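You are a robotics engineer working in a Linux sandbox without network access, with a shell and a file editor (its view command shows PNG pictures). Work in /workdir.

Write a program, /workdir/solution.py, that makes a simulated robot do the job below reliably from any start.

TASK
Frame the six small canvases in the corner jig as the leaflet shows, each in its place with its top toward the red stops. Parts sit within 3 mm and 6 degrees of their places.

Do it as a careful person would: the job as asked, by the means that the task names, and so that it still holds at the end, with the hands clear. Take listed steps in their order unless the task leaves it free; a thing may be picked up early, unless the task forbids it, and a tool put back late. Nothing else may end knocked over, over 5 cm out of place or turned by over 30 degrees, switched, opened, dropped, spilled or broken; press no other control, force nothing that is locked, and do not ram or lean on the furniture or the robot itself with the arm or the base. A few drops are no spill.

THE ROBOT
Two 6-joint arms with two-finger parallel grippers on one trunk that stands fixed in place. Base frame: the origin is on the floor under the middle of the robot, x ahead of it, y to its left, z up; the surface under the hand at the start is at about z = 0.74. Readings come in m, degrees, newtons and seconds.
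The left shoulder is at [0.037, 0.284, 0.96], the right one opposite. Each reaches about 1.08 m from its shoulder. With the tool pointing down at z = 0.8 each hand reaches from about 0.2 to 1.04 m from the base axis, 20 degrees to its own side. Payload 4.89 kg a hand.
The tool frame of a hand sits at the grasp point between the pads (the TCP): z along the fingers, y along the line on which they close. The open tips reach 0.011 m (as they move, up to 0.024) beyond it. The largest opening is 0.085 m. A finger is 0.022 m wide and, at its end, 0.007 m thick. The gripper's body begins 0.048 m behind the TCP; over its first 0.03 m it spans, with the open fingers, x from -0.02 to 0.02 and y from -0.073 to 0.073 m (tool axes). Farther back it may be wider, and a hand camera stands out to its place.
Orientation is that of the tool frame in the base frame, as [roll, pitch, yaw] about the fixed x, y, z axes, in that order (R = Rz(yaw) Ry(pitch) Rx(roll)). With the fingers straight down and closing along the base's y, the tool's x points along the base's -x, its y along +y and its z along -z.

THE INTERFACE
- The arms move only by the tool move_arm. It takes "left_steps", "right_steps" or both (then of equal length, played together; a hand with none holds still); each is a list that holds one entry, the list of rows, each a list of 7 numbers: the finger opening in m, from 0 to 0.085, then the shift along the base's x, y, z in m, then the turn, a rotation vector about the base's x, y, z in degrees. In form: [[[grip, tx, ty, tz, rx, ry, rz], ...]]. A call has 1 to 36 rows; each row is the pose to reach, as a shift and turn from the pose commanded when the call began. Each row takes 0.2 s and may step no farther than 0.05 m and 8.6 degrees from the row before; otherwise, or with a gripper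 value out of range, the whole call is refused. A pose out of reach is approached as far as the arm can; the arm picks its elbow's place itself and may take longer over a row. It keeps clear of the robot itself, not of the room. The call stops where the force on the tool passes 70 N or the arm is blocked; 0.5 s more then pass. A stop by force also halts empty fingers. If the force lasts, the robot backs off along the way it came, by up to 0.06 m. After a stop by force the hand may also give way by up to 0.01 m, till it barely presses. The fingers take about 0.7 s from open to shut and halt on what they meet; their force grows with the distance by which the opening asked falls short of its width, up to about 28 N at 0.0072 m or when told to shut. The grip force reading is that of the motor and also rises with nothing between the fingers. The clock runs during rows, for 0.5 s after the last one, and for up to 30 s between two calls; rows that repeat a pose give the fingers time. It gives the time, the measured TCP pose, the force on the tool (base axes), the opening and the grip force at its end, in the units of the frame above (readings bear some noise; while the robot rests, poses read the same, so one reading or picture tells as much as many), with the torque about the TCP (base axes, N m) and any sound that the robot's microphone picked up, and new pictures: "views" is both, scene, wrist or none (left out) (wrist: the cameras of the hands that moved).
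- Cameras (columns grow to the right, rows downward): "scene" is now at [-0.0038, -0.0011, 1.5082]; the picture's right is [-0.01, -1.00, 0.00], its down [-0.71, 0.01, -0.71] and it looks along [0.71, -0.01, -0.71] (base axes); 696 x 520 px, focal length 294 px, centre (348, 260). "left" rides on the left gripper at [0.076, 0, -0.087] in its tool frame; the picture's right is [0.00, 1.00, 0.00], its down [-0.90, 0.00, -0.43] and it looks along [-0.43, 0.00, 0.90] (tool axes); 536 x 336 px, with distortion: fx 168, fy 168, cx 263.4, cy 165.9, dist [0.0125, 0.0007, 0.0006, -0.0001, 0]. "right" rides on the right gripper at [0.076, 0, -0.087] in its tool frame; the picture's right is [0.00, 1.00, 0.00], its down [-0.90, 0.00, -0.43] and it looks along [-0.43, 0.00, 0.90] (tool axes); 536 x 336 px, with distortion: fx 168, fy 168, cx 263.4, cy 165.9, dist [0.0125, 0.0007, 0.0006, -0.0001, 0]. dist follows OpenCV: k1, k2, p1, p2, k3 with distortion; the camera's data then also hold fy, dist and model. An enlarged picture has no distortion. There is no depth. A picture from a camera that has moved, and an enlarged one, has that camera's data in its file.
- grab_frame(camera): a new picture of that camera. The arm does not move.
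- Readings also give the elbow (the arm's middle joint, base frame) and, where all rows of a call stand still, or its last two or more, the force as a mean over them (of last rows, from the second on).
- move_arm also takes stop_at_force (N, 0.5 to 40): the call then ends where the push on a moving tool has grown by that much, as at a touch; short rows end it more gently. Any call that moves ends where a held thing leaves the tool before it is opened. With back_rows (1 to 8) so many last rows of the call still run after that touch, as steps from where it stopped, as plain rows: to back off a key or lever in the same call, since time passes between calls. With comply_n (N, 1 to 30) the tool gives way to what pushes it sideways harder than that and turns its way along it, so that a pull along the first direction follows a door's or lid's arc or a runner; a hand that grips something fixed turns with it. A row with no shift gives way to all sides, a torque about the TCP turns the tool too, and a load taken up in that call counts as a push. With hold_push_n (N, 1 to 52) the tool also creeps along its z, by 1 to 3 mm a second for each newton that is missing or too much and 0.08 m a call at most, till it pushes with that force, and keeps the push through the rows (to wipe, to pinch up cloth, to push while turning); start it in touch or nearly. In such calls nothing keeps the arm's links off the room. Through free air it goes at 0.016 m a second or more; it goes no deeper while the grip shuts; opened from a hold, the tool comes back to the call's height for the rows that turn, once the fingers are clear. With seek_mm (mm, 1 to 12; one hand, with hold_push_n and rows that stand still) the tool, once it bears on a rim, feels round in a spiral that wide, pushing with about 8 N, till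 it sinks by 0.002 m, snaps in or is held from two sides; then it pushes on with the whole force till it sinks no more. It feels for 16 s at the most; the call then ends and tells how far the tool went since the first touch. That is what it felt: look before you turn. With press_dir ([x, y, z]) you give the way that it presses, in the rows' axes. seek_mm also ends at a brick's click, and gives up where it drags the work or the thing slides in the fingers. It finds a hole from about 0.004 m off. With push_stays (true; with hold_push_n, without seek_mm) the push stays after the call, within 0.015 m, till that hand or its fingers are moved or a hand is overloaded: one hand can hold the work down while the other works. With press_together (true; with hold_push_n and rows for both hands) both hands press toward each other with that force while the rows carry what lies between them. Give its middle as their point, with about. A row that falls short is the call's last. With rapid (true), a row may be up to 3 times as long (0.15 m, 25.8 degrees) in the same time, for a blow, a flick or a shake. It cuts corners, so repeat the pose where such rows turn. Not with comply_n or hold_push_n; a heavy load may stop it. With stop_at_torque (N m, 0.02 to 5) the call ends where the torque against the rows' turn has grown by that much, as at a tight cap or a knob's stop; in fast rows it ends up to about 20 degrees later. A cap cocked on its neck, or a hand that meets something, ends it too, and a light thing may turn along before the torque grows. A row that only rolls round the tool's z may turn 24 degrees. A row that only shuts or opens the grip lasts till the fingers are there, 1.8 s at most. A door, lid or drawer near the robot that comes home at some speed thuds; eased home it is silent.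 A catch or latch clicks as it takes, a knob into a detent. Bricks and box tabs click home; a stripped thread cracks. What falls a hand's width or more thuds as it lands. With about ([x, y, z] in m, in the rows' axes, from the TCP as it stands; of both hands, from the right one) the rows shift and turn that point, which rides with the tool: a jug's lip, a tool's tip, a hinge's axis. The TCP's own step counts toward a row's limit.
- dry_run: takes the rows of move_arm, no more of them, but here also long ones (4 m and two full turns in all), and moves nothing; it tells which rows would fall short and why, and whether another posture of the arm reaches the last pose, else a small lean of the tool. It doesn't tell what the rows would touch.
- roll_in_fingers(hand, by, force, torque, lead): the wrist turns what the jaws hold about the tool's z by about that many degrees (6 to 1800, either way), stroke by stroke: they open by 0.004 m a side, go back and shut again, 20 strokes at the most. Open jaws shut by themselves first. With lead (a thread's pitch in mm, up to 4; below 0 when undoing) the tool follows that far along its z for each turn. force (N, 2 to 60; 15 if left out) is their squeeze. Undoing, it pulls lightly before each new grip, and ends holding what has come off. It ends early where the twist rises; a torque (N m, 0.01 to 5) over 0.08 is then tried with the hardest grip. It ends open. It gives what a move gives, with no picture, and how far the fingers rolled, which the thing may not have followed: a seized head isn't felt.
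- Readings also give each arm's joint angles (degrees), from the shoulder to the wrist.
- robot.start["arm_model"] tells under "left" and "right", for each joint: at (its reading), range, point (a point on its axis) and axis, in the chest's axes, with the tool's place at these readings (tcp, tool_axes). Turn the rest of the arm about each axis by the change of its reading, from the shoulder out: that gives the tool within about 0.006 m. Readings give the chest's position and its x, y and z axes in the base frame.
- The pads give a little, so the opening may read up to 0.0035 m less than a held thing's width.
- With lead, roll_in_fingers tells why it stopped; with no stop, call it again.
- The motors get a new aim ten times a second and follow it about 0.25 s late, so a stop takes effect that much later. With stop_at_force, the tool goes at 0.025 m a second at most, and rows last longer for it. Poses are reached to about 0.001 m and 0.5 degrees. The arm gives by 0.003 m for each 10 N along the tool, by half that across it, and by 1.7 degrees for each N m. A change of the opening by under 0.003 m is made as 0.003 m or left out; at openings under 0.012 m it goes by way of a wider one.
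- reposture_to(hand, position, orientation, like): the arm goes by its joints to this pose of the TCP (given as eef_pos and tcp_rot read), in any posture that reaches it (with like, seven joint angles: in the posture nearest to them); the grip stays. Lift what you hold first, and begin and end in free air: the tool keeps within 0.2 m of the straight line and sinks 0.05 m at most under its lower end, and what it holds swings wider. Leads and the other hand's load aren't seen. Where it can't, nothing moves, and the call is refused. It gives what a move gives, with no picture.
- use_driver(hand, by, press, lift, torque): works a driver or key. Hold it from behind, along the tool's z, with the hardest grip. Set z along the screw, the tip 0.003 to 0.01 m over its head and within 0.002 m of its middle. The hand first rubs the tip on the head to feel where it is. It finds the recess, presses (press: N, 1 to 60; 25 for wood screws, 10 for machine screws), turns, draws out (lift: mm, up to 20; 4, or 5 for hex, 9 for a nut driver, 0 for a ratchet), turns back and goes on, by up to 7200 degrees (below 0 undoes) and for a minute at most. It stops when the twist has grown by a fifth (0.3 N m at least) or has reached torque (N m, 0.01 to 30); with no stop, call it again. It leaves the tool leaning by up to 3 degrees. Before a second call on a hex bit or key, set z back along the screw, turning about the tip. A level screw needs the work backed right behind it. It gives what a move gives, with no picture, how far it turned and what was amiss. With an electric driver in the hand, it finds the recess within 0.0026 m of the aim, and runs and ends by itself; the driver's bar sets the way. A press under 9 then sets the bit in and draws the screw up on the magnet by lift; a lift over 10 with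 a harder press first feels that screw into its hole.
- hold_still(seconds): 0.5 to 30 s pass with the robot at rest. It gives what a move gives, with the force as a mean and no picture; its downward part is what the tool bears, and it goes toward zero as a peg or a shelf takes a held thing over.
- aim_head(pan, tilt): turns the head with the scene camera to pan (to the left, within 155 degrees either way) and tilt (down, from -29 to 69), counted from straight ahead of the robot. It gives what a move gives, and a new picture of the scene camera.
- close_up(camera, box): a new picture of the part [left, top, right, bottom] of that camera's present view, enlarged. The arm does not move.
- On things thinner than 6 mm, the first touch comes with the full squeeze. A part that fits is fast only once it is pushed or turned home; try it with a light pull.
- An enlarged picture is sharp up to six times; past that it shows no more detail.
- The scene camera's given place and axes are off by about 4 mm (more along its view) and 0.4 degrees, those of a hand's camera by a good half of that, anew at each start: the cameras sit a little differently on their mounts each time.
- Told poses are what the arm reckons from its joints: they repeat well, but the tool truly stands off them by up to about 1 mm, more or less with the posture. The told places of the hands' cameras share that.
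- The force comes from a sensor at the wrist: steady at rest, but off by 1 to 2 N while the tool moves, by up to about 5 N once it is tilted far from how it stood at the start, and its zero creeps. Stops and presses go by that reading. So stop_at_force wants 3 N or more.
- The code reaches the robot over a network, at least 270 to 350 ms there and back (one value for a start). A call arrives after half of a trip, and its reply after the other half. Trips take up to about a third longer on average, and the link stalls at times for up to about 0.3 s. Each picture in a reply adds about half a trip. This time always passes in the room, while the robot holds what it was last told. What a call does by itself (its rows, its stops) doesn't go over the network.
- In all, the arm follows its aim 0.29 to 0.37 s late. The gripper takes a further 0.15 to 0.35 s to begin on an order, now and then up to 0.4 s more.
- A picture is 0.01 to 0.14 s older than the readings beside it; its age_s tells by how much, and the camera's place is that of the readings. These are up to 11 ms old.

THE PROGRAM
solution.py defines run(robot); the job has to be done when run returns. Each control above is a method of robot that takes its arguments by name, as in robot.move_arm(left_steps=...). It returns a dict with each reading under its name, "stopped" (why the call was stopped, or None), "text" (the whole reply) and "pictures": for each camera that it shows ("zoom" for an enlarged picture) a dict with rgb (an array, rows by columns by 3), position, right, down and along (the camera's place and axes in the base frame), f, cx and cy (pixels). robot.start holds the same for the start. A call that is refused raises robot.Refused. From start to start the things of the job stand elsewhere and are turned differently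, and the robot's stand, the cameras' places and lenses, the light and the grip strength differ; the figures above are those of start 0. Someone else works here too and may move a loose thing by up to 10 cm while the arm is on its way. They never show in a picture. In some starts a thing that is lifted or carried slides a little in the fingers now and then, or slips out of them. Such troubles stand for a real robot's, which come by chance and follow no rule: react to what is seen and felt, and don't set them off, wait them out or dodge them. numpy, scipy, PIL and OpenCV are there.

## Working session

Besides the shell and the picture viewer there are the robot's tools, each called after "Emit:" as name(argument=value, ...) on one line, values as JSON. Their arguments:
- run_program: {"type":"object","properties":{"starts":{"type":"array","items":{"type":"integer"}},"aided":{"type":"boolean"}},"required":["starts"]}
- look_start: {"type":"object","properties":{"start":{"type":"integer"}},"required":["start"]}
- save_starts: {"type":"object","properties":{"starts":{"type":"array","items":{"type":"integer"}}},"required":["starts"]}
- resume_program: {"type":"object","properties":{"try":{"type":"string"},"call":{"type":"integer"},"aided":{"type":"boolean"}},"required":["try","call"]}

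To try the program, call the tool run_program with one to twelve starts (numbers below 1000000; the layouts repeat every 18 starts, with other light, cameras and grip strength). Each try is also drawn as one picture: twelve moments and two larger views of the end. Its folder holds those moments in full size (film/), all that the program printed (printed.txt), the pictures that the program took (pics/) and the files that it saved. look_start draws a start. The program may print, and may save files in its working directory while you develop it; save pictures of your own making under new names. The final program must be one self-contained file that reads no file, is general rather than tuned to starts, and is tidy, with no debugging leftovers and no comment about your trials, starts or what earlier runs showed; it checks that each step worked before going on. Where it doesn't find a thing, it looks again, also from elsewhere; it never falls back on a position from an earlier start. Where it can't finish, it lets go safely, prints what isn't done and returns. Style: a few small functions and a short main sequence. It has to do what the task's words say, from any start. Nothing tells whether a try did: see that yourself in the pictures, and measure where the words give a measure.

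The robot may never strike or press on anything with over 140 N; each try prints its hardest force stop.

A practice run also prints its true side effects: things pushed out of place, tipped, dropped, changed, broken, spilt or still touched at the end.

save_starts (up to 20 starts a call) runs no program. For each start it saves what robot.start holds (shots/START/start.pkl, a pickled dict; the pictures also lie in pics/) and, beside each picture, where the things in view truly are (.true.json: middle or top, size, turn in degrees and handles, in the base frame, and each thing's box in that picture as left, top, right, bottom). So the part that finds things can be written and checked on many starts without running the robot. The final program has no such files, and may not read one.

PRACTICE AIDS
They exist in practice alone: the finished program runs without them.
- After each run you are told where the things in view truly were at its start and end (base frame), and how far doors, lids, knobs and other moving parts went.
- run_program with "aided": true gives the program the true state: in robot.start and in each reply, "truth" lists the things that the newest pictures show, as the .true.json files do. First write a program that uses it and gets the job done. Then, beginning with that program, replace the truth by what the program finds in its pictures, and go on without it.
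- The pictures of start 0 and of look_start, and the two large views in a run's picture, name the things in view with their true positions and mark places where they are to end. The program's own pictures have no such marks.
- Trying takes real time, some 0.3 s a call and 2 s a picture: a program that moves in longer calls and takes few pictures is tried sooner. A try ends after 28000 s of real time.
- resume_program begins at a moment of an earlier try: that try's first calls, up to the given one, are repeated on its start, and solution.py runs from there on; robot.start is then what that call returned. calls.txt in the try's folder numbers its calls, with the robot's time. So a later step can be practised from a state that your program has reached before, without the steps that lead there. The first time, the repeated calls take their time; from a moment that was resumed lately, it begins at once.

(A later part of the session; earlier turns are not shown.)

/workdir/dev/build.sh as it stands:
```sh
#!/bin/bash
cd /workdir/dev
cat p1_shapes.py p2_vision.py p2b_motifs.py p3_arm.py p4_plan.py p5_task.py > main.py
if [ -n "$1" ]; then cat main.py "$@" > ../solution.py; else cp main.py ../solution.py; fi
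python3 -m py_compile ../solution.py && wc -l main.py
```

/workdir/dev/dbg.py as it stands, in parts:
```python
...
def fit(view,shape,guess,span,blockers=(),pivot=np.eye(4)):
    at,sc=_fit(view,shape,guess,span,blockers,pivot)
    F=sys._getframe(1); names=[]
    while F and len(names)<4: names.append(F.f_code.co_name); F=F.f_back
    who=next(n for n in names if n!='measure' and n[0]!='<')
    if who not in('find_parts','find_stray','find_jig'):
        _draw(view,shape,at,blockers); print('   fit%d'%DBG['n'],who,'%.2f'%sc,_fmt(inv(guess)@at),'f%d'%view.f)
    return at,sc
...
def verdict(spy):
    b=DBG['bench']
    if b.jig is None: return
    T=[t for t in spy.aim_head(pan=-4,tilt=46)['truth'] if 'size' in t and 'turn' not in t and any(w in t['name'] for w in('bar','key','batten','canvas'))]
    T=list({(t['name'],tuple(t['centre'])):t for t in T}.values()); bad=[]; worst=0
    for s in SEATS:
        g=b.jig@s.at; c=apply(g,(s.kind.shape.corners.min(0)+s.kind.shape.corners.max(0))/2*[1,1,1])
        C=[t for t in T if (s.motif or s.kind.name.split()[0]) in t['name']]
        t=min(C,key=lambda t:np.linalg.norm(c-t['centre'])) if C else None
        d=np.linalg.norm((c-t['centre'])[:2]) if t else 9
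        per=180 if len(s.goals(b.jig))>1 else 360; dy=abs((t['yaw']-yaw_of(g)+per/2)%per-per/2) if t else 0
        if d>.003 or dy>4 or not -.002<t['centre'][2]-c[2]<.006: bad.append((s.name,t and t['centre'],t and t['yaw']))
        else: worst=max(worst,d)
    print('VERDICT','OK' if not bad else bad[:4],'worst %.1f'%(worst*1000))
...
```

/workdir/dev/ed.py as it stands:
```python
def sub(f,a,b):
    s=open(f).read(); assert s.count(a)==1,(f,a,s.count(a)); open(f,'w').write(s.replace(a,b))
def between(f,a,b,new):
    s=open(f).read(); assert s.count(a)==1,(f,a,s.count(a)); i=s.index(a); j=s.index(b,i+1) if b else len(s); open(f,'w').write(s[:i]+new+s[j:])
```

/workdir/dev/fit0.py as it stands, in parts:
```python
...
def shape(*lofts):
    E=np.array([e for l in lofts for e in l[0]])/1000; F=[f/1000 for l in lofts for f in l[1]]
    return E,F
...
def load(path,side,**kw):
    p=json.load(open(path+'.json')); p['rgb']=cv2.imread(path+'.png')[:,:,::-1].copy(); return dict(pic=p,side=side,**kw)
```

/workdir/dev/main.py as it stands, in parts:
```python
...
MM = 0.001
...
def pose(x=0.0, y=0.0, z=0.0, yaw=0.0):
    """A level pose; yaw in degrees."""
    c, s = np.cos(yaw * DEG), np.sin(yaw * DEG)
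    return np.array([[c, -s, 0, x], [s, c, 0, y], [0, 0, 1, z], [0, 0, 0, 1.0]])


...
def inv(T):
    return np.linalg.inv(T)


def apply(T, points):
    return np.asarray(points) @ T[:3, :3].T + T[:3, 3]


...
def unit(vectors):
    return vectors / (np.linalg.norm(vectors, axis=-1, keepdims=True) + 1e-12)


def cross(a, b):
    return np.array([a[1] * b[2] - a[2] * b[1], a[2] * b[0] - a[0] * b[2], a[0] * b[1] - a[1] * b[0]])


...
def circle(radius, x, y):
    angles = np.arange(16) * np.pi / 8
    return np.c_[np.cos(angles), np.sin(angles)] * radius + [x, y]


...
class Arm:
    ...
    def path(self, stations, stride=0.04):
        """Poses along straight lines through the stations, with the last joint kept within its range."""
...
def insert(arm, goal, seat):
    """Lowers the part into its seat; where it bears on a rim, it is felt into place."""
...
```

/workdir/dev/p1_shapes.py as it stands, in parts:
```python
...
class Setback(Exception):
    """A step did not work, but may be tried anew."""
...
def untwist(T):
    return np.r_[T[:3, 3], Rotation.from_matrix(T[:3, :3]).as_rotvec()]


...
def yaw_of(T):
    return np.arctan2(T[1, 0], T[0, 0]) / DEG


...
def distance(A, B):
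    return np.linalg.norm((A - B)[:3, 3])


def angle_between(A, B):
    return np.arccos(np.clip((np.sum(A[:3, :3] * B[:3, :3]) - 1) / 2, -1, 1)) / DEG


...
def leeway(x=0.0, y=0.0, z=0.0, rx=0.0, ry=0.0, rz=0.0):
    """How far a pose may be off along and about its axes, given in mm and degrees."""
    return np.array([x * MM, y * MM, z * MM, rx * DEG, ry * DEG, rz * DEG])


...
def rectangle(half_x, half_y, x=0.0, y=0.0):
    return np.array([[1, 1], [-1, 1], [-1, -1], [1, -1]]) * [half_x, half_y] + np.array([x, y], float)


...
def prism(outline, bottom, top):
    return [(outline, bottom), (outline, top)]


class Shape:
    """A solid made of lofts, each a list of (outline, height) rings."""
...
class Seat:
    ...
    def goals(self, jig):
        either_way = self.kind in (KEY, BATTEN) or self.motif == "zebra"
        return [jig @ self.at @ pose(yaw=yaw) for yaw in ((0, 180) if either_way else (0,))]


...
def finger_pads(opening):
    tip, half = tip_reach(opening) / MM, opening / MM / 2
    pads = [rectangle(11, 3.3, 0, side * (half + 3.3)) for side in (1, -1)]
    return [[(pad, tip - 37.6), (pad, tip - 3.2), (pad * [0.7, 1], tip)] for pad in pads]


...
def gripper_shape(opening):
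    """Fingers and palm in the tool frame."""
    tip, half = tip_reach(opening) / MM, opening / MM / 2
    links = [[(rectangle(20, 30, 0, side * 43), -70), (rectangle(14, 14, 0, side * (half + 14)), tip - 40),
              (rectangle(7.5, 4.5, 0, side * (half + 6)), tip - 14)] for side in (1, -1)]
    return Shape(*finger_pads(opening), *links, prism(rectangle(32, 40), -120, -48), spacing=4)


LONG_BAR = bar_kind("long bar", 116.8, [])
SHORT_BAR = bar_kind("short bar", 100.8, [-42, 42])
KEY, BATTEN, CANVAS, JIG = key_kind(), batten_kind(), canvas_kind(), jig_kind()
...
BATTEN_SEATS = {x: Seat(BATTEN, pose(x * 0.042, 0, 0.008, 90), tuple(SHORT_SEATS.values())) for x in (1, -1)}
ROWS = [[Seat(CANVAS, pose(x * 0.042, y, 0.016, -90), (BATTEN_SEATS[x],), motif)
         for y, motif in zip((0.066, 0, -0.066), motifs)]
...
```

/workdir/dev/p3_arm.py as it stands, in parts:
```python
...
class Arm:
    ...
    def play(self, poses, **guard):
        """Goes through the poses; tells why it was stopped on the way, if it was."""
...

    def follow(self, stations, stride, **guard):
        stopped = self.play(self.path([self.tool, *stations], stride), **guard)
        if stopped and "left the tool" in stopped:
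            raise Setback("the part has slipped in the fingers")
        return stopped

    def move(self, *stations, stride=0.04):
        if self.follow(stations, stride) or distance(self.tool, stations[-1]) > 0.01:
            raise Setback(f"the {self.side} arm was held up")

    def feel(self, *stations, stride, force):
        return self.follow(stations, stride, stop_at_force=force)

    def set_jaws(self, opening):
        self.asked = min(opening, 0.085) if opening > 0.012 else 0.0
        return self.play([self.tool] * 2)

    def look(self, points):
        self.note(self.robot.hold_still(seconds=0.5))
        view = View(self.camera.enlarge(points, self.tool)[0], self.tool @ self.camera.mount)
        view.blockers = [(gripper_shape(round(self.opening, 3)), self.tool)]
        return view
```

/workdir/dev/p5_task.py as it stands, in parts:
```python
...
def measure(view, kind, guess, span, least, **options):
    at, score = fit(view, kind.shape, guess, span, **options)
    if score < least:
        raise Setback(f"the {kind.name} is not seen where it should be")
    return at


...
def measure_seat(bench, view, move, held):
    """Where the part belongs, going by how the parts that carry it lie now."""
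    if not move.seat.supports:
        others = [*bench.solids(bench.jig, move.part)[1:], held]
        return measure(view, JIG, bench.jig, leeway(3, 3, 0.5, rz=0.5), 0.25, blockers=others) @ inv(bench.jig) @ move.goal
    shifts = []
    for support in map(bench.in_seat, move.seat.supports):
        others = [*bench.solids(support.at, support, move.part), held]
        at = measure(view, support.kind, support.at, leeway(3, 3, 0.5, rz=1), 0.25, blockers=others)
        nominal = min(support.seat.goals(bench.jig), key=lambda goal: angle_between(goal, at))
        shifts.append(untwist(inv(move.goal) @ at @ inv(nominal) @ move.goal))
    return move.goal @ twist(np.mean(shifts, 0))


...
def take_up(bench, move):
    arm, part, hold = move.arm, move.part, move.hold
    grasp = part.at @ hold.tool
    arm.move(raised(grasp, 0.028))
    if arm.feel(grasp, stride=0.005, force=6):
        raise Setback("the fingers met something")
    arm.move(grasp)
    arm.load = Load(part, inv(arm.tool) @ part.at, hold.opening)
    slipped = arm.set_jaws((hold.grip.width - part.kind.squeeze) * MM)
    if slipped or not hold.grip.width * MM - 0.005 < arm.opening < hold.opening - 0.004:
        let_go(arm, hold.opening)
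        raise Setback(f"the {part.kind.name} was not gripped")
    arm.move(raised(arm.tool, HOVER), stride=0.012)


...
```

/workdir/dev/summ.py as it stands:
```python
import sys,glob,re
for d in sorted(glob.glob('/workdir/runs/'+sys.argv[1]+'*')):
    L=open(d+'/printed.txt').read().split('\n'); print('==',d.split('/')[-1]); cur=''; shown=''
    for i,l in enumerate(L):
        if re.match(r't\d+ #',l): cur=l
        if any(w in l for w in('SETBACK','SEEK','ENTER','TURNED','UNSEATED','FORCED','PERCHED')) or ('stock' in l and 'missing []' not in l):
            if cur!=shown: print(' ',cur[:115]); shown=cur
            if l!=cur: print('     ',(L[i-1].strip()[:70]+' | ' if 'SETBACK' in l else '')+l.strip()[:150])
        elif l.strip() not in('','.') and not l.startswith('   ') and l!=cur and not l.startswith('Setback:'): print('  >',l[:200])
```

```bash
cd /workdir; ls runs | tail -8; d=$(ls -d runs/021*); grep -n -B6 -A8 "left the\|not gripped" $d/printed.txt | cut -c1-170 | head -150
```

```text
018_start3
018_start4
019_start1
020_start13
020_start2
020_start3
020_start4
021_start3
6-   fit6 set_up 0.85 [-4.1 4.8 0.0|0.0 0.0 -2.9] f307
7-   stock 16 missing [] [('zeb', 0.0), ('lad', 0.57), ('dan', 0.36), ('leo', 0.61), ('kno', 0.09), ('gin', 0.8)]
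8-t35 #21 long bar right from [0.718, -0.277] w 10 lean 0 skew 0 to [0.079, 0.0]  
9-   fit7 sight 0.82 [1.0 -0.9 0.7|0.0 0.0 0.1] f202
10-   #26 guard 6 z 0.7757 [-0.2, -0.3, 1.2]  
11-   jaws 10.1 asked 0.0 F 27.6
12:   #30 guard None z 0.8296 [-0.2, -0.6, 0.3]  the held thing left the tool; the comma 
13-   SETBACK the part has slipped in the fingers
14-Setback: the part has slipped in the fingers
15-   #33 guard 4 z 0.7742 [-0.1, -0.8, 0.6]  
16-   stock 15 missing ['long bar'] [('zeb', 0.0), ('lad', 0.57), ('dan', 0.36), ('leo', 0.61), ('kno', 0.09), ('gin', 0.81)]
17-   fit8 look_again 0.12 [3.5 -8.4 0.0|5.1 -5.9 -5.1] f237
18-   fit9 STRAY long bar 0.74 at [0.831, -0.116, 0.754] around [0.86, -0.11] truth [0.83, -0.115, 0.766] off [ 0. -1.  0.] yaw 89.0/-90 tilt 4/4
19-   fit10 look_again 0.85 [-0.5 0.4 0.5|0.1 0.2 0.0] f264
20-   ENTER long bar in  perched truth [0.83, -0.115, 0.766] off [ 1. -0.  1.] yaw 89.0/-90 tilt 4/4
--
187-   fit101 inspect 0.76 [0.5 0.1 1.2|-0.3 0.1 0.3] f820
188-   stock 7 missing [] [('dan', 0.36), ('lad', 0.57), ('zeb', -0.0), ('leo', 0.61), ('kno', 0.09), ('gin', 0.81)]
189-t687 #375 batten right from [0.727, -0.333] w 49.4 lean 0 skew 0 to [0.042, 0.0]  
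190-   fit102 sight 0.78 [-0.2 0.5 -0.0|0.0 0.0 0.1] f206
191-   #380 guard 6 z 0.7661 [0.4, -0.3, 0.9]  
192-   jaws 49.3 asked 41.4 F 27.1
193:   #384 guard None z 0.8264 [0.2, -0.6, 0.8]  the held thing left the tool; the comma 
194-   SETBACK the part has slipped in the fingers
195-Setback: the part has slipped in the fingers
196-   #387 guard 4 z 0.7636 [0.6, -0.6, 0.6]  
197-   fit103 inspect 0.81 [0.3 -0.1 -0.1|0.0 0.0 0.0] f222
198-   fit104 inspect 0.71 [-0.5 0.7 1.5|0.0 0.2 0.0] f820
199-   fit105 inspect 0.83 [-0.4 -0.2 0.9|0.5 -0.3 0.7] f662
200-   fit106 inspect 0.80 [-0.6 0.8 0.6|0.3 0.0 -0.1] f297
201-   fit107 inspect 0.85 [0.1 0.1 0.6|0.3 0.4 -0.0] f654
--
292-   fit157 measure_hold 0.86 [-0.5 1.0 -1.1|1.2 -0.2 -0.1] f224
293-   fit158 measure_seat 0.74 [1.0 0.2 0.4|-0.0 0.0 -0.2] f224
294-   fit159 measure_hold 0.76 [0.0 0.2 -1.0|-0.1 0.0 -0.0] f423
295-   fit160 measure_hold 0.78 [-0.0 0.2 -1.1|-0.3 0.2 -0.0] f423
296-   #588 guard 8 z 0.8063 [0.4, 0.0, 0.8]  
297-   #589 guard 12 z 0.7946 [-1.0, 1.4, 7.0]  
298:   #590 SEEK None z 0.7886 [-0.9, 2.7, 0.8]  the held thing left the tool; the comma ['the left tool went since the first touch: [0.0022, 0.0002, -0.0058]']
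299-   fit161 put_in 0.64 [0.2 0.8 -1.7|2.2 0.2 -0.6] f502
300-t1105 #594 knot left from [0.805, 0.377] w 50 lean 0 skew 0 to [-0.042, -0.066]  
301-   fit162 sight 0.86 [1.4 1.0 1.3|0.0 0.0 -0.1] f512
302-   #599 guard 6 z 0.7642 [0.2, -0.2, 0.4]  
303:   #601 guard None z 0.7635 [0.3, -0.4, 0.3]  the held thing left the tool; the comma 
304-   jaws 56.9 asked 46.7 F 0.0
305:   SETBACK the canvas was not gripped
306:Setback: the canvas was not gripped
307-   fit163 inspect 0.87 [0.4 0.3 -0.2|0.0 0.0 0.0] f220
308-   fit164 inspect 0.80 [-0.2 -0.7 0.8|0.4 -0.8 0.0] f662
309-   fit165 inspect 0.86 [0.5 0.7 -1.8|0.6 0.2 -0.5] f563
310-   fit166 inspect 0.88 [1.4 -0.5 -1.5|0.6 -0.3 -0.2] f558
311-   fit167 inspect 0.85 [-0.9 0.3 -1.2|-0.4 0.0 -0.3] f558
312-   fit168 inspect 0.89 [0.8 0.4 -2.0|0.1 -0.1 -0.6] f423
313-   stock 2 missing [] [('kno', 0.08), ('gin', 0.81)]
314-t1150 #622 knot left from [0.805, 0.376] w 50 lean 0 skew 0 to [-0.042, -0.066]  
--
317-   jaws 47.5 asked 46.7 F 4.1
318-   fit170 measure_hold 0.57 [-0.6 1.2 -0.9|3.3 0.0 0.8] f314
319-   fit171 measure_hold 0.70 [0.1 4.2 4.2|15.0 -0.2 -0.4] f314
320-   fit172 measure_seat 0.67 [0.7 -1.0 0.3|-0.0 0.0 -0.6] f314
321-   SETBACK the left arm was held up
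322-Setback: the left arm was held up
323:   #638 guard 4 z 0.7642 [0.7, 0.3, 2.5]  the held thing left the tool; the comma 
324-   SETBACK the part has slipped in the fingers
325-   #639 guard 4 z 0.7642 [0.3, 0.0, 1.8]  the force on the tool changed by as muc 
326-   fit173 inspect 0.86 [0.4 -0.0 -0.3|0.0 0.0 0.1] f220
327-   fit174 inspect 0.86 [-0.5 -0.5 0.6|0.2 -0.2 -0.2] f670
328-   fit175 inspect 0.86 [0.2 0.9 -1.7|0.8 0.1 -0.6] f558
329-   fit176 inspect 0.88 [1.0 -0.5 -1.5|0.6 -0.3 -0.3] f563
330-   fit177 inspect 0.85 [-0.5 0.3 -1.1|-0.5 0.1 -0.3] f563
331-   fit178 inspect 0.88 [0.4 0.5 -2.0|0.2 0.0 -0.7] f423
```

```bash
cd /workdir/dev; cat show.py; python3 show.py 021_start3 0.7 169 170 171 172; sed -n 314,322p ../runs/021_start3/printed.txt; sed -n 331,360p ../runs/021_start3/printed.txt | cut -c1-160
```

```text
import sys,glob; from util import *
d=sorted(glob.glob('/workdir/runs/'+sys.argv[1]+'*'))[-1]; n=sys.argv[3:]
ims=[cv2.imread(f'{d}/fit{int(i):03d}.jpg')[:,:,::-1] for i in n]
ims=[cv2.resize(i,None,fx=800/i.shape[1],fy=800/i.shape[1],interpolation=cv2.INTER_AREA) for i in ims]
grid(ims,2 if len(n)<=4 else 3,'/tmp/g.png',labels=n,sc=float(sys.argv[2]))
t1150 #622 knot left from [0.805, 0.376] w 50 lean 0 skew 0 to [-0.042, -0.066]  
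   fit169 sight 0.85 [1.2 1.1 1.1|0.0 0.0 -0.2] f507
   #627 guard 6 z 0.7630 [0.0, -0.2, 0.2]  
   jaws 47.5 asked 46.7 F 4.1
   fit170 measure_hold 0.57 [-0.6 1.2 -0.9|3.3 0.0 0.8] f314
   fit171 measure_hold 0.70 [0.1 4.2 4.2|15.0 -0.2 -0.4] f314
   fit172 measure_seat 0.67 [0.7 -1.0 0.3|-0.0 0.0 -0.6] f314
   SETBACK the left arm was held up
Setback: the left arm was held up
   fit178 inspect 0.88 [0.4 0.5 -2.0|0.2 0.0 -0.7] f423
   stock 2 missing [] [('kno', 0.08), ('gin', 0.81)]
t1216 #659 knot left from [0.807, 0.379] w 50 lean 0 skew 0 to [-0.042, -0.066]  
   fit179 sight 0.84 [1.5 -0.1 1.2|0.0 0.0 -0.1] f512
   #664 guard 6 z 0.7638 [0.0, 0.1, 0.4]  
   jaws 47.9 asked 46.7 F 3.6
   fit180 measure_hold 0.84 [0.3 -0.8 -1.2|-1.0 0.0 -0.1] f224
   fit181 measure_hold 0.87 [0.3 -0.9 -1.9|-0.5 0.3 0.0] f224
   fit182 measure_seat 0.73 [0.8 0.0 0.1|-0.0 -0.0 -0.5] f224
   fit183 measure_hold 0.79 [-0.0 -0.3 -0.9|-0.1 0.1 0.1] f427
   fit184 measure_hold 0.81 [-0.1 -0.3 -1.0|-0.0 0.4 0.0] f427
   #675 guard 8 z 0.8072 [-0.3, -0.2, 0.6]  
   #676 guard 12 z 0.7939 [-0.9, 0.4, 4.4]  
   fit185 put_in 0.84 [-0.0 -0.3 -2.0|-0.7 0.3 -0.0] f512
t1256 #680 ginkgo right from [1.045, -0.443] w 70 lean 24 skew 0 to [0.119, -0.285] STAGE 
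   fit186 sight 0.86 [1.7 -0.2 -0.5|0.0 0.0 -0.2] f601
   #686 guard 6 z 0.7594 [1.1, -1.1, 0.5]  
   jaws 68.4 asked 66.7 F 3.2
   #692 guard 4 z 0.7603 [1.2, -1.0, 0.8]  the force on the tool changed by as muc 
   fit187 set_down 0.80 [0.5 0.3 -1.1|0.0 0.0 -0.6] f542
t1292 #696 ginkgo right from [0.884, -0.391] w 50 lean 0 skew 0 to [-0.042, 0.0]  
   fit188 sight 0.81 [-0.5 0.9 0.4|0.0 0.0 0.2] f498
   #701 guard 6 z 0.7648 [0.1, -0.4, 0.7]  
   jaws 48.2 asked 46.7 F 5.0
   fit189 measure_hold 0.89 [-0.4 0.1 -1.7|1.1 -0.0 0.3] f211
   fit190 measure_hold 0.91 [-0.4 0.3 -2.1|1.2 -0.1 0.3] f211
   fit191 measure_seat 0.72 [-0.2 -0.8 -0.1|-0.0 0.0 -0.3] f211
   fit192 measure_hold 0.78 [-0.1 0.2 -0.3|0.8 0.1 0.2] f405
   fit193 measure_hold 0.78 [0.0 0.2 -0.6|0.5 -0.1 -0.0] f405
   #712 guard 8 z 0.8060 [0.9, 0.2, 0.0]  
```

View /tmp/g.png

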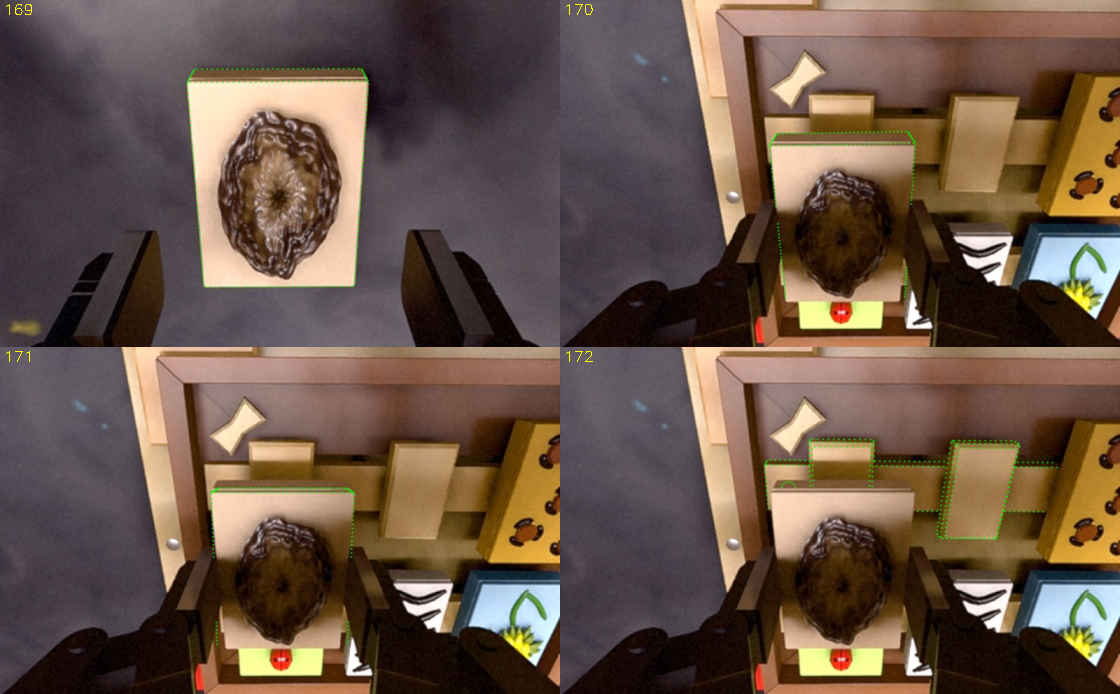

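```bash
cd /workdir/dev; export OMP_NUM_THREADS=1; cat > /tmp/palm.py <<'E'
import sys,json; sys.path.insert(0,'/workdir/dev')
from main import *
j=json.load(open('/workdir/start0/pics/000_right.json')); print({k:v for k,v in j.items()})
img=cv2.imread('/workdir/start0/pics/000_right.png'); img=(255*(img/255.)**.55).astype(np.uint8); img=cv2.resize(img,None,fx=2,fy=2,interpolation=cv2.INTER_CUBIC)
cam=pose(0.076,0,-0.087); r=np.array([0,1,0.]); a=unit(np.array([-0.43,0,0.9])); cam[:3,:3]=np.c_[r,np.cross(a,r),a]
def pr(p):
    l=apply(inv(cam),p); return (l[:,:2]/l[:,2:]*168+[263.4,165.9])*2
for x,z,c in ((32,-48,(0,0,255)),(20,-48,(0,255,0)),(38,-78,(255,0,0))):
    for q in pr(np.array([[x,y,z] for y in range(-40,41,2)])*MM): cv2.circle(img,(int(q[0]),int(q[1])),2,c,-1)
cv2.imwrite('/tmp/g.png',img)
E
timeout 60 python3 /tmp/palm.py
```

```text
{'position': [0.5753, -0.322, 1.1361], 'right': [-0.001, 1.0, 0.0008], 'down': [0.902, 0.0006, 0.4317], 'along': [0.4317, 0.0012, -0.902], 'f': 168.0, 'cx': 263.4, 'cy': 165.9, 'fy': 168.0, 'dist': [0.0125, 0.0007, 0.0006, -0.0001, 0], 'model': 'radial', 'age_s': 0.044}
```

View /tmp/g.png

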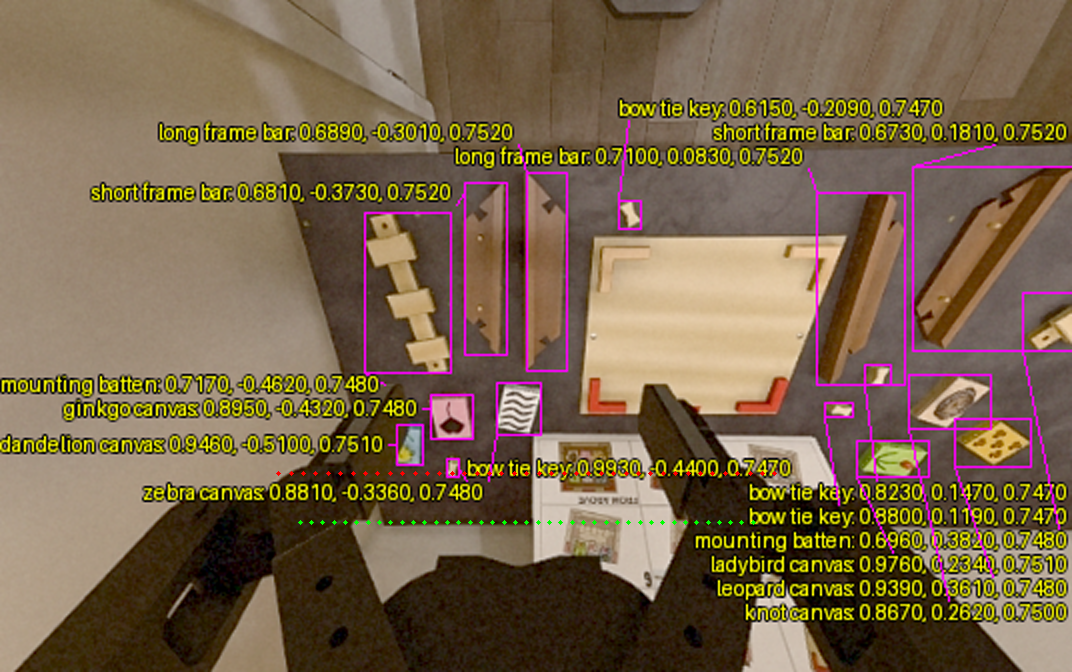

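```bash
cd /workdir/dev; cat ed.py; python3 - <<'E'
from ed import *
sub('p1_shapes.py',"""    return Shape(*finger_pads(opening), *links, prism(rectangle(32, 40), -120, -48), spacing=4)""",
"""    palm = prism(rectangle(20, 40), -78, -48), prism(rectangle(38, 40), -120, -78)
    return Shape(*finger_pads(opening), *links, *palm, spacing=4)""")
sub('p1_shapes.py',"""(BATTEN_SEATS[x],), motif)""","""(BATTEN_SEATS[x],), motif, drop=3 * MM)""")
between('p3_arm.py',"    def follow(self","    def look(self",'''    def move(self, *stations, stride=0.04):
        stopped = self.play(self.path([self.tool, *stations], stride))
        if stopped or distance(self.tool, stations[-1]) > 0.01:
            raise Setback(f"the {self.side} arm did not arrive: {stopped or 'it fell short'}")

    def feel(self, *stations, stride, force):
        return self.play(self.path([self.tool, *stations], stride), stop_at_force=force)

    def set_jaws(self, opening):
        """The order is repeated if it is cut short, as it is when a part shifts between the closing jaws."""
        self.asked = min(opening, 0.085) if opening > 0.012 else 0.0
        for _ in range(3):
            if not self.play([self.tool] * 2):
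                break

''')
sub('p5_task.py',"""    slipped = arm.set_jaws((hold.grip.width - part.kind.squeeze) * MM)
    if slipped or not hold""","""    arm.set_jaws((hold.grip.width - part.kind.squeeze) * MM)
    if not hold""")
sub('p5_task.py',"""        at = measure(view, support.kind, support.at, leeway(3, 3, 0.5, rz=1), 0.25, blockers=others)
        nominal = min(support.seat.goals(bench.jig), key=lambda goal: angle_between(goal, at))
        shifts.append(untwist(inv(move.goal) @ at @ inv(nominal) @ move.goal))
""","""        at, score = fit(view, support.kind.shape, support.at, leeway(3, 3, 0.5, rz=1), others)
        nominal = min(support.seat.goals(bench.jig), key=lambda goal: angle_between(goal, at))
        if score > 0.25:
            shifts.append(untwist(inv(move.goal) @ at @ inv(nominal) @ move.goal))
    if not shifts:
        raise Setback(f"the seat of the {move.seat.name} is not seen")
""")
sub('dbg.py',"""c=apply(g,(s.kind.shape.corners.min(0)+s.kind.shape.corners.max(0))/2*[1,1,1])""","""c=g[:3,3].copy(); c[2]={LONG_BAR:.761,SHORT_BAR:.761,KEY:.7563,BATTEN:.765}.get(s.kind) or dict(dandelion=.776,ladybird=.776,knot=.775).get(s.motif,.773)""")
sub('dbg.py',"-.002<t['centre'][2]-c[2]<.006","-.002<t['centre'][2]-c[2]<.002")
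sub('dbg.py',"if d>.003 or dy>4","if s.kind in(LONG_BAR,SHORT_BAR) and t: dy=abs((t['yaw']-yaw_of(g)+90)%180-90)\n        if d>.003 or dy>4")
E
grep -n "follow" p*.py dbg.py; sed -n '/^def _sj/,/^Arm.set_jaws/p' dbg.py; ./build.sh dbg.py; tail -8 ../runs/021_start3/printed.txt | cut -c1-400; ls ../runs/021_start3
```

```text
def sub(f,a,b):
    s=open(f).read(); assert s.count(a)==1,(f,a,s.count(a)); open(f,'w').write(s.replace(a,b))
def between(f,a,b,new):
    s=open(f).read(); assert s.count(a)==1,(f,a,s.count(a)); i=s.index(a); j=s.index(b,i+1) if b else len(s); open(f,'w').write(s[:i]+new+s[j:])
p1_shapes.py:44:    """A shift followed by a rotation vector in radians, as a pose."""
def _sj(self,o):
    was=self.opening; r=_jaws(self,o)
    if o<was and self.load: print('   jaws %.1f asked %.1f F %.1f'%(self.opening*1000,self.asked*1000,DBG['reply'][self.side+'_grip_force']))
    return r
Arm.set_jaws=_sj
1374 main.py
   fit198 inspect 0.92 [-0.7 0.7 -1.2|-0.6 0.1 -0.2] f563
   fit199 inspect 0.88 [-0.2 -1.3 -2.0|0.1 -0.0 -0.3] f423
   fit200 inspect 0.86 [0.9 -1.8 -1.6|0.1 0.0 -0.4] f426
   fit201 inspect 0.94 [0.4 -1.8 -2.0|0.1 -0.0 -0.3] f424
All six canvases are framed.
VERDICT [('long bar', [0.844, -0.105, 0.761], 90.0), ('long bar', [0.686, -0.106, 0.761], -90.0), ('short bar', [0.765, -0.01, 0.761], -180.0), ('short bar', [0.765, -0.2, 0.761], 0.0)] worst 1.7
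JIG [0.7655, -0.1058, 0.7492] 0.06 t 1359.5 cpu 95
                                                                                                                                                                                                                                                                                                                                                                                                                
bench.pkl
calls.txt
film
film.png
fit001.jpg
fit002.jpg
fit003.jpg
fit004.jpg
fit005.jpg
fit006.jpg
fit007.jpg
fit008.jpg
fit009.jpg
fit010.jpg
fit011.jpg
fit012.jpg
fit013.jpg
fit014.jpg
fit015.jpg
fit016.jpg
fit017.jpg
fit018.jpg
fit019.jpg
fit020.jpg
fit021.jpg
fit022.jpg
fit023.jpg
fit024.jpg
fit025.jpg
fit026.jpg
fit027.jpg
fit028.jpg
fit029.jpg
fit030.jpg
fit031.jpg
fit032.jpg
fit033.jpg
fit034.jpg
fit035.jpg
fit036.jpg
fit037.jpg
fit038.jpg
fit039.jpg
fit040.jpg
fit041.jpg
fit042.jpg
fit043.jpg
fit044.jpg
fit045.jpg
fit046.jpg
fit047.jpg
fit048.jpg
fit049.jpg
fit050.jpg
fit051.jpg
fit052.jpg
fit053.jpg
fit054.jpg
fit055.jpg
fit056.jpg
fit057.jpg
fit058.jpg
fit059.jpg
fit060.jpg
fit061.jpg
fit062.jpg
fit063.jpg
fit064.jpg
fit065.jpg
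fit066.jpg
fit067.jpg
fit068.jpg
fit069.jpg
fit070.jpg
fit071.jpg
fit072.jpg
fit073.jpg
fit074.jpg
fit075.jpg
fit076.jpg
fit077.jpg
fit078.jpg
fit079.jpg
fit080.jpg
fit081.jpg
fit082.jpg
fit083.jpg
fit084.jpg
fit085.jpg
fit086.jpg
fit087.jpg
fit088.jpg
fit089.jpg
fit090.jpg
fit091.jpg
fit092.jpg
fit093.jpg
fit094.jpg
fit095.jpg
fit096.jpg
fit097.jpg
fit098.jpg
fit099.jpg
fit100.jpg
fit101.jpg
fit102.jpg
fit103.jpg
fit104.jpg
fit105.jpg
fit106.jpg
fit107.jpg
fit108.jpg
fit109.jpg
fit110.jpg
fit111.jpg
fit112.jpg
fit113.jpg
fit114.jpg
fit115.jpg
fit116.jpg
fit117.jpg
fit118.jpg
fit119.jpg
fit120.jpg
fit121.jpg
fit122.jpg
fit123.jpg
fit124.jpg
fit125.jpg
fit126.jpg
fit127.jpg
fit128.jpg
fit129.jpg
fit130.jpg
fit131.jpg
fit132.jpg
fit133.jpg
fit134.jpg
fit135.jpg
fit136.jpg
fit137.jpg
fit138.jpg
fit139.jpg
fit140.jpg
fit141.jpg
fit142.jpg
fit143.jpg
fit144.jpg
fit145.jpg
fit146.jpg
fit147.jpg
fit148.jpg
fit149.jpg
fit150.jpg
fit151.jpg
fit152.jpg
fit153.jpg
fit154.jpg
fit155.jpg
fit156.jpg
fit157.jpg
fit158.jpg
fit159.jpg
fit160.jpg
fit161.jpg
fit162.jpg
fit163.jpg
fit164.jpg
fit165.jpg
fit166.jpg
fit167.jpg
fit168.jpg
fit169.jpg
fit170.jpg
fit171.jpg
fit172.jpg
fit173.jpg
fit174.jpg
fit175.jpg
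fit176.jpg
fit177.jpg
fit178.jpg
fit179.jpg
fit180.jpg
fit181.jpg
fit182.jpg
fit183.jpg
fit184.jpg
fit185.jpg
fit186.jpg
fit187.jpg
fit188.jpg
fit189.jpg
fit190.jpg
fit191.jpg
fit192.jpg
fit193.jpg
fit194.jpg
fit195.jpg
fit196.jpg
fit197.jpg
fit198.jpg
fit199.jpg
fit200.jpg
fit201.jpg
pics
printed.txt
solution.py
views.pkl
```

```bash
cd /workdir/dev; python3 - <<'E'
from ed import *
sub('dbg.py',"dy=abs((t['yaw']-yaw_of(g)+90)%180-90)","dy=abs((t['yaw']-yaw_of(g))%360-180)")
E
./build.sh dbg.py
```

```text
1374 main.py
```

Emit:
run_program(starts=[5], aided=true)

```text
start 5: the program ran to its end; ended at 934 s after 528 calls; force stops 0; side effects: none; picture: runs/022_start5/film.png
truly, at the start (base frame, m): long frame bar middle [0.697, 0.039, 0.752], turned 8.0 degrees; short frame bar middle [0.804, 0.159, 0.752], turned 6.0 degrees; long frame bar middle [0.711, -0.353, 0.752], turned -2.0 degrees; short frame bar middle [0.73, -0.417, 0.752], turned 0.0 degrees; bow tie key middle [0.649, -0.592, 0.747], turned -59.0 degrees; bow tie key middle [0.742, -0.578, 0.747], turned -160.0 degrees; bow tie key middle [0.966, 0.124, 0.747], turned 45.0 degrees; bow tie key middle [0.815, 0.228, 0.747], turned -13.0 degrees; mounting batten middle [0.728, 0.376, 0.748], turned 9.0 degrees; mounting batten middle [0.741, -0.517, 0.748], turned 3.0 degrees; dandelion canvas middle [1.028, -0.512, 0.751], turned 179.0 degrees; zebra canvas middle [0.938, -0.415, 0.748], turned -84.0 degrees; ladybird canvas middle [0.638, 0.148, 0.751], turned -123.0 degrees; leopard canvas middle [0.898, 0.293, 0.748], turned -32.0 degrees; ginkgo canvas middle [0.905, -0.537, 0.748], turned -60.0 degrees; knot canvas middle [0.888, 0.068, 0.75], turned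 -70.0 degrees
truly, at the end (base frame, m): long frame bar middle [0.686, -0.155, 0.761], turned -90.0 degrees; short frame bar middle [0.764, -0.06, 0.761], turned -180.0 degrees; long frame bar middle [0.844, -0.155, 0.761], turned 90.0 degrees; short frame bar middle [0.765, -0.25, 0.761], turned 0.0 degrees; bow tie key middle [0.836, -0.242, 0.756], turned -135.0 degrees; bow tie key middle [0.694, -0.242, 0.756], turned -44.0 degrees; bow tie key middle [0.694, -0.068, 0.756], turned 45.0 degrees; mounting batten middle [0.723, -0.156, 0.765], turned -90.0 degrees; mounting batten middle [0.806, -0.155, 0.765], turned 90.0 degrees; dandelion canvas middle [0.806, -0.089, 0.776], turned -90.0 degrees; zebra canvas middle [0.806, -0.155, 0.773], turned -90.0 degrees; ladybird canvas middle [0.806, -0.221, 0.776], turned -90.0 degrees; leopard canvas middle [0.723, -0.09, 0.773], turned -90.0 degrees; ginkgo canvas middle [0.723, -0.156, 0.773], turned -90.0 degrees; knot canvas middle [0.724, -0.222, 0.775], turned -90.0 degrees
                                                                                                                                                                                                                                                                                                                                                                                                                                                                                                                                                                                                                                                                                                                                                                                                                                                                                                                                                                                                                                                                                                                                                                                                                                                                                                                                                                                                 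                                                                                                                                                                                                                                                                                                                                                                                                                                                                                                                                                                                                                                                                                                                                                                                                                                                                                                                                                                                                                                                                                                                                                                                                 .
```

```bash
cd /workdir/dev; python3 summ.py 022; grep -A14 "dandelion .*to\|knot .*to" ../runs/022_start5/printed.txt | cut -c1-130 | tail -32
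```

```text
== 022_start5
  > All six canvases are framed.
  > VERDICT OK worst 1.4
  > JIG [0.7651, -0.1547, 0.7489] 0.13 t 933.6 cpu 39
   fit111 measure_hold 0.86 [0.0 1.3 -2.5|1.3 1.0 0.9] f214
   fit112 measure_seat 0.72 [-0.1 0.4 -0.0|0.0 0.0 -0.1] f214
   fit113 measure_hold 0.80 [0.1 0.4 -0.5|0.9 -0.1 -0.0] f417
   fit114 measure_hold 0.80 [0.1 0.5 -0.5|0.9 -0.3 -0.0] f417
   #407 guard 8 z 0.8075 [0.4, 0.3, -0.5]  
   #408 guard 12 z 0.7953 [1.2, 0.6, 1.8]  
   fit115 put_in 0.88 [-0.1 -0.3 -1.9|0.3 -0.1 0.2] f512
t732 #412 leopard left from [0.898, 0.294] w 50 lean 0 skew 0 to [-0.042, 0.066]  
   fit116 sight 0.86 [0.3 0.8 0.7|0.0 0.0 0.1] f516
--
t838 #472 knot left from [0.887, 0.068] w 50 lean 0 skew 0 to [0.078, 0.196] STAGE 
   fit132 sight 0.76 [0.6 2.3 -0.7|0.0 0.0 0.1] f516
   #478 guard 6 z 0.7635 [-0.3, -0.2, 0.6]  
   #480 guard None z 0.7631 [-1.8, 0.0, 3.6]  the held thing left the tool; the comma 
   jaws 48.0 asked 46.7 F 3.9
   #485 guard 4 z 0.7631 [0.1, -0.2, 1.9]  
   fit133 set_down 0.77 [0.1 0.2 -1.2|0.0 0.0 -0.5] f477
t871 #489 knot right from [0.843, 0.041] w 50 lean 0 skew 0 to [-0.042, -0.066]  
   fit134 sight 0.86 [0.2 -0.5 -0.3|0.0 0.0 0.1] f503
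   #495 guard 6 z 0.7635 [0.3, 0.5, 0.4]  
   jaws 47.7 asked 46.7 F 4.4
   fit135 measure_hold 0.81 [-0.5 1.2 -1.7|0.9 0.0 0.4] f215
   fit136 measure_hold 0.65 [0.2 1.9 -0.2|4.2 -0.5 -0.7] f215
   fit137 measure_seat 0.71 [-0.2 -0.1 -0.1|0.0 0.0 0.2] f215
   fit138 measure_hold 0.74 [0.0 0.4 -0.8|0.8 0.0 0.0] f417
   fit139 measure_hold 0.77 [0.3 0.5 -0.9|0.9 -0.4 -0.3] f417
   #506 guard 8 z 0.8062 [0.2, -0.1, 0.1]  
   #507 guard 12 z 0.7954 [1.3, 0.2, 3.3]  
   fit140 put_in 0.85 [-0.2 0.9 -2.0|0.7 -0.3 0.0] f517
   fit141 inspect 0.82 [0.1 -0.3 -0.1|0.0 0.0 0.0] f224
   fit142 inspect 0.91 [-0.2 1.0 -1.2|-0.2 -0.3 0.2] f569
   fit143 inspect 0.81 [-0.2 -0.8 -1.7|0.4 0.3 0.1] f563
```

View /workdir/runs/022_start5/film.png

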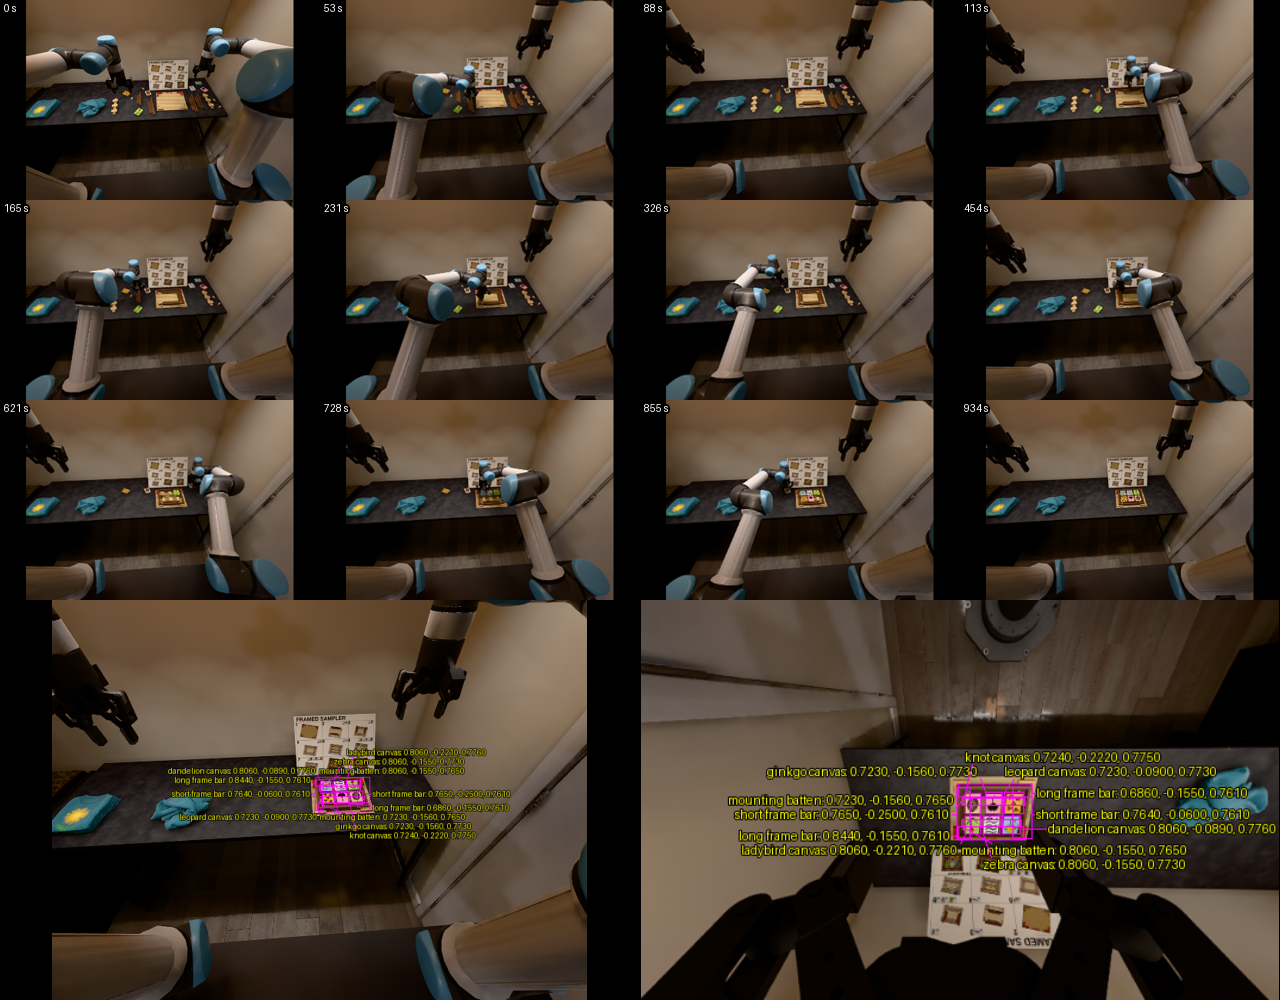

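```bash
cd /workdir; ls shots | head -30 | tr '\n' ' '; python3 - <<'E'
import json,glob
for s in range(18):
    T={}
    for f in glob.glob(f'/workdir/shots/{s}/**/*.true.json',recursive=True):
        j=json.load(open(f)); j=j if isinstance(j,list) else j.get('things',j)
        for t in j:
            if 'canvas' in t['name']: T[t['name'].split()[0]]=t
    print(s,{k:int(T[k]['yaw']) for k in sorted(T)})
print(T.get('zebra'))
E
```

```text
0 1 10 11 12 13 14 15 16 17 2 3 4 5 6 7 8 9 0 {'dandelion': -99, 'ginkgo': -87, 'knot': 72, 'ladybird': -10, 'leopard': 149, 'zebra': -103}
1 {'dandelion': 92, 'ginkgo': -131, 'knot': 4, 'ladybird': 0, 'leopard': -174, 'zebra': 47}
2 {'dandelion': -133, 'ginkgo': -14, 'knot': -112, 'ladybird': -88, 'leopard': 29, 'zebra': -144}
3 {'dandelion': -98, 'ginkgo': 146, 'knot': 154, 'ladybird': -145, 'leopard': 27, 'zebra': 3}
4 {'dandelion': -118, 'ginkgo': 114, 'knot': -104, 'ladybird': 24, 'leopard': -144, 'zebra': 100}
5 {'dandelion': 179, 'ginkgo': -60, 'knot': -70, 'ladybird': -123, 'leopard': -32, 'zebra': -84}
6 {'dandelion': 55, 'ginkgo': -90, 'knot': -83, 'ladybird': -85, 'leopard': -52, 'zebra': -102}
7 {'dandelion': -1, 'ginkgo': -145, 'knot': -89, 'ladybird': 83, 'leopard': 138, 'zebra': -89}
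8 {'dandelion': -92, 'ginkgo': 136, 'knot': -94, 'ladybird': -12, 'leopard': 91, 'zebra': 174}
9 {'dandelion': -89, 'ginkgo': 12, 'knot': -8, 'ladybird': -86, 'leopard': -68, 'zebra': -144}
10 {'dandelion': -3, 'ginkgo': -41, 'knot': -107, 'ladybird': -107, 'leopard': -24, 'zebra': -169}
11 {'dandelion': -25, 'ginkgo': -44, 'knot': -89, 'ladybird': 50, 'leopard': 60, 'zebra': -87}
12 {'dandelion': -140, 'ginkgo': -90, 'knot': -65, 'ladybird': 74, 'leopard': -26, 'zebra': -93}
13 {'dandelion': -85, 'ginkgo': -106, 'knot': -95, 'ladybird': 40, 'leopard': 108, 'zebra': 42}
14 {'dandelion': 142, 'ginkgo': 106, 'knot': -168, 'ladybird': 89, 'leopard': -21, 'zebra': 176}
15 {'dandelion': 2, 'ginkgo': -101, 'knot': -42, 'ladybird': 96, 'leopard': 100, 'zebra': 98}
16 {'dandelion': 30, 'ginkgo': -79, 'knot': -7, 'ladybird': 73, 'leopard': 60, 'zebra': -102}
17 {'dandelion': -70, 'ginkgo': -66, 'knot': 92, 'ladybird': -54, 'leopard': 133, 'zebra': -42}
{'name': 'zebra canvas', 'centre': [0.827, -0.392, 0.748], 'size': [0.051, 0.07, 0.016], 'yaw': -42.0, 'tilt': 0, 'foot_top_z': [0.74, 0.756], 'box': [-22, 207, 10, 233]}
```

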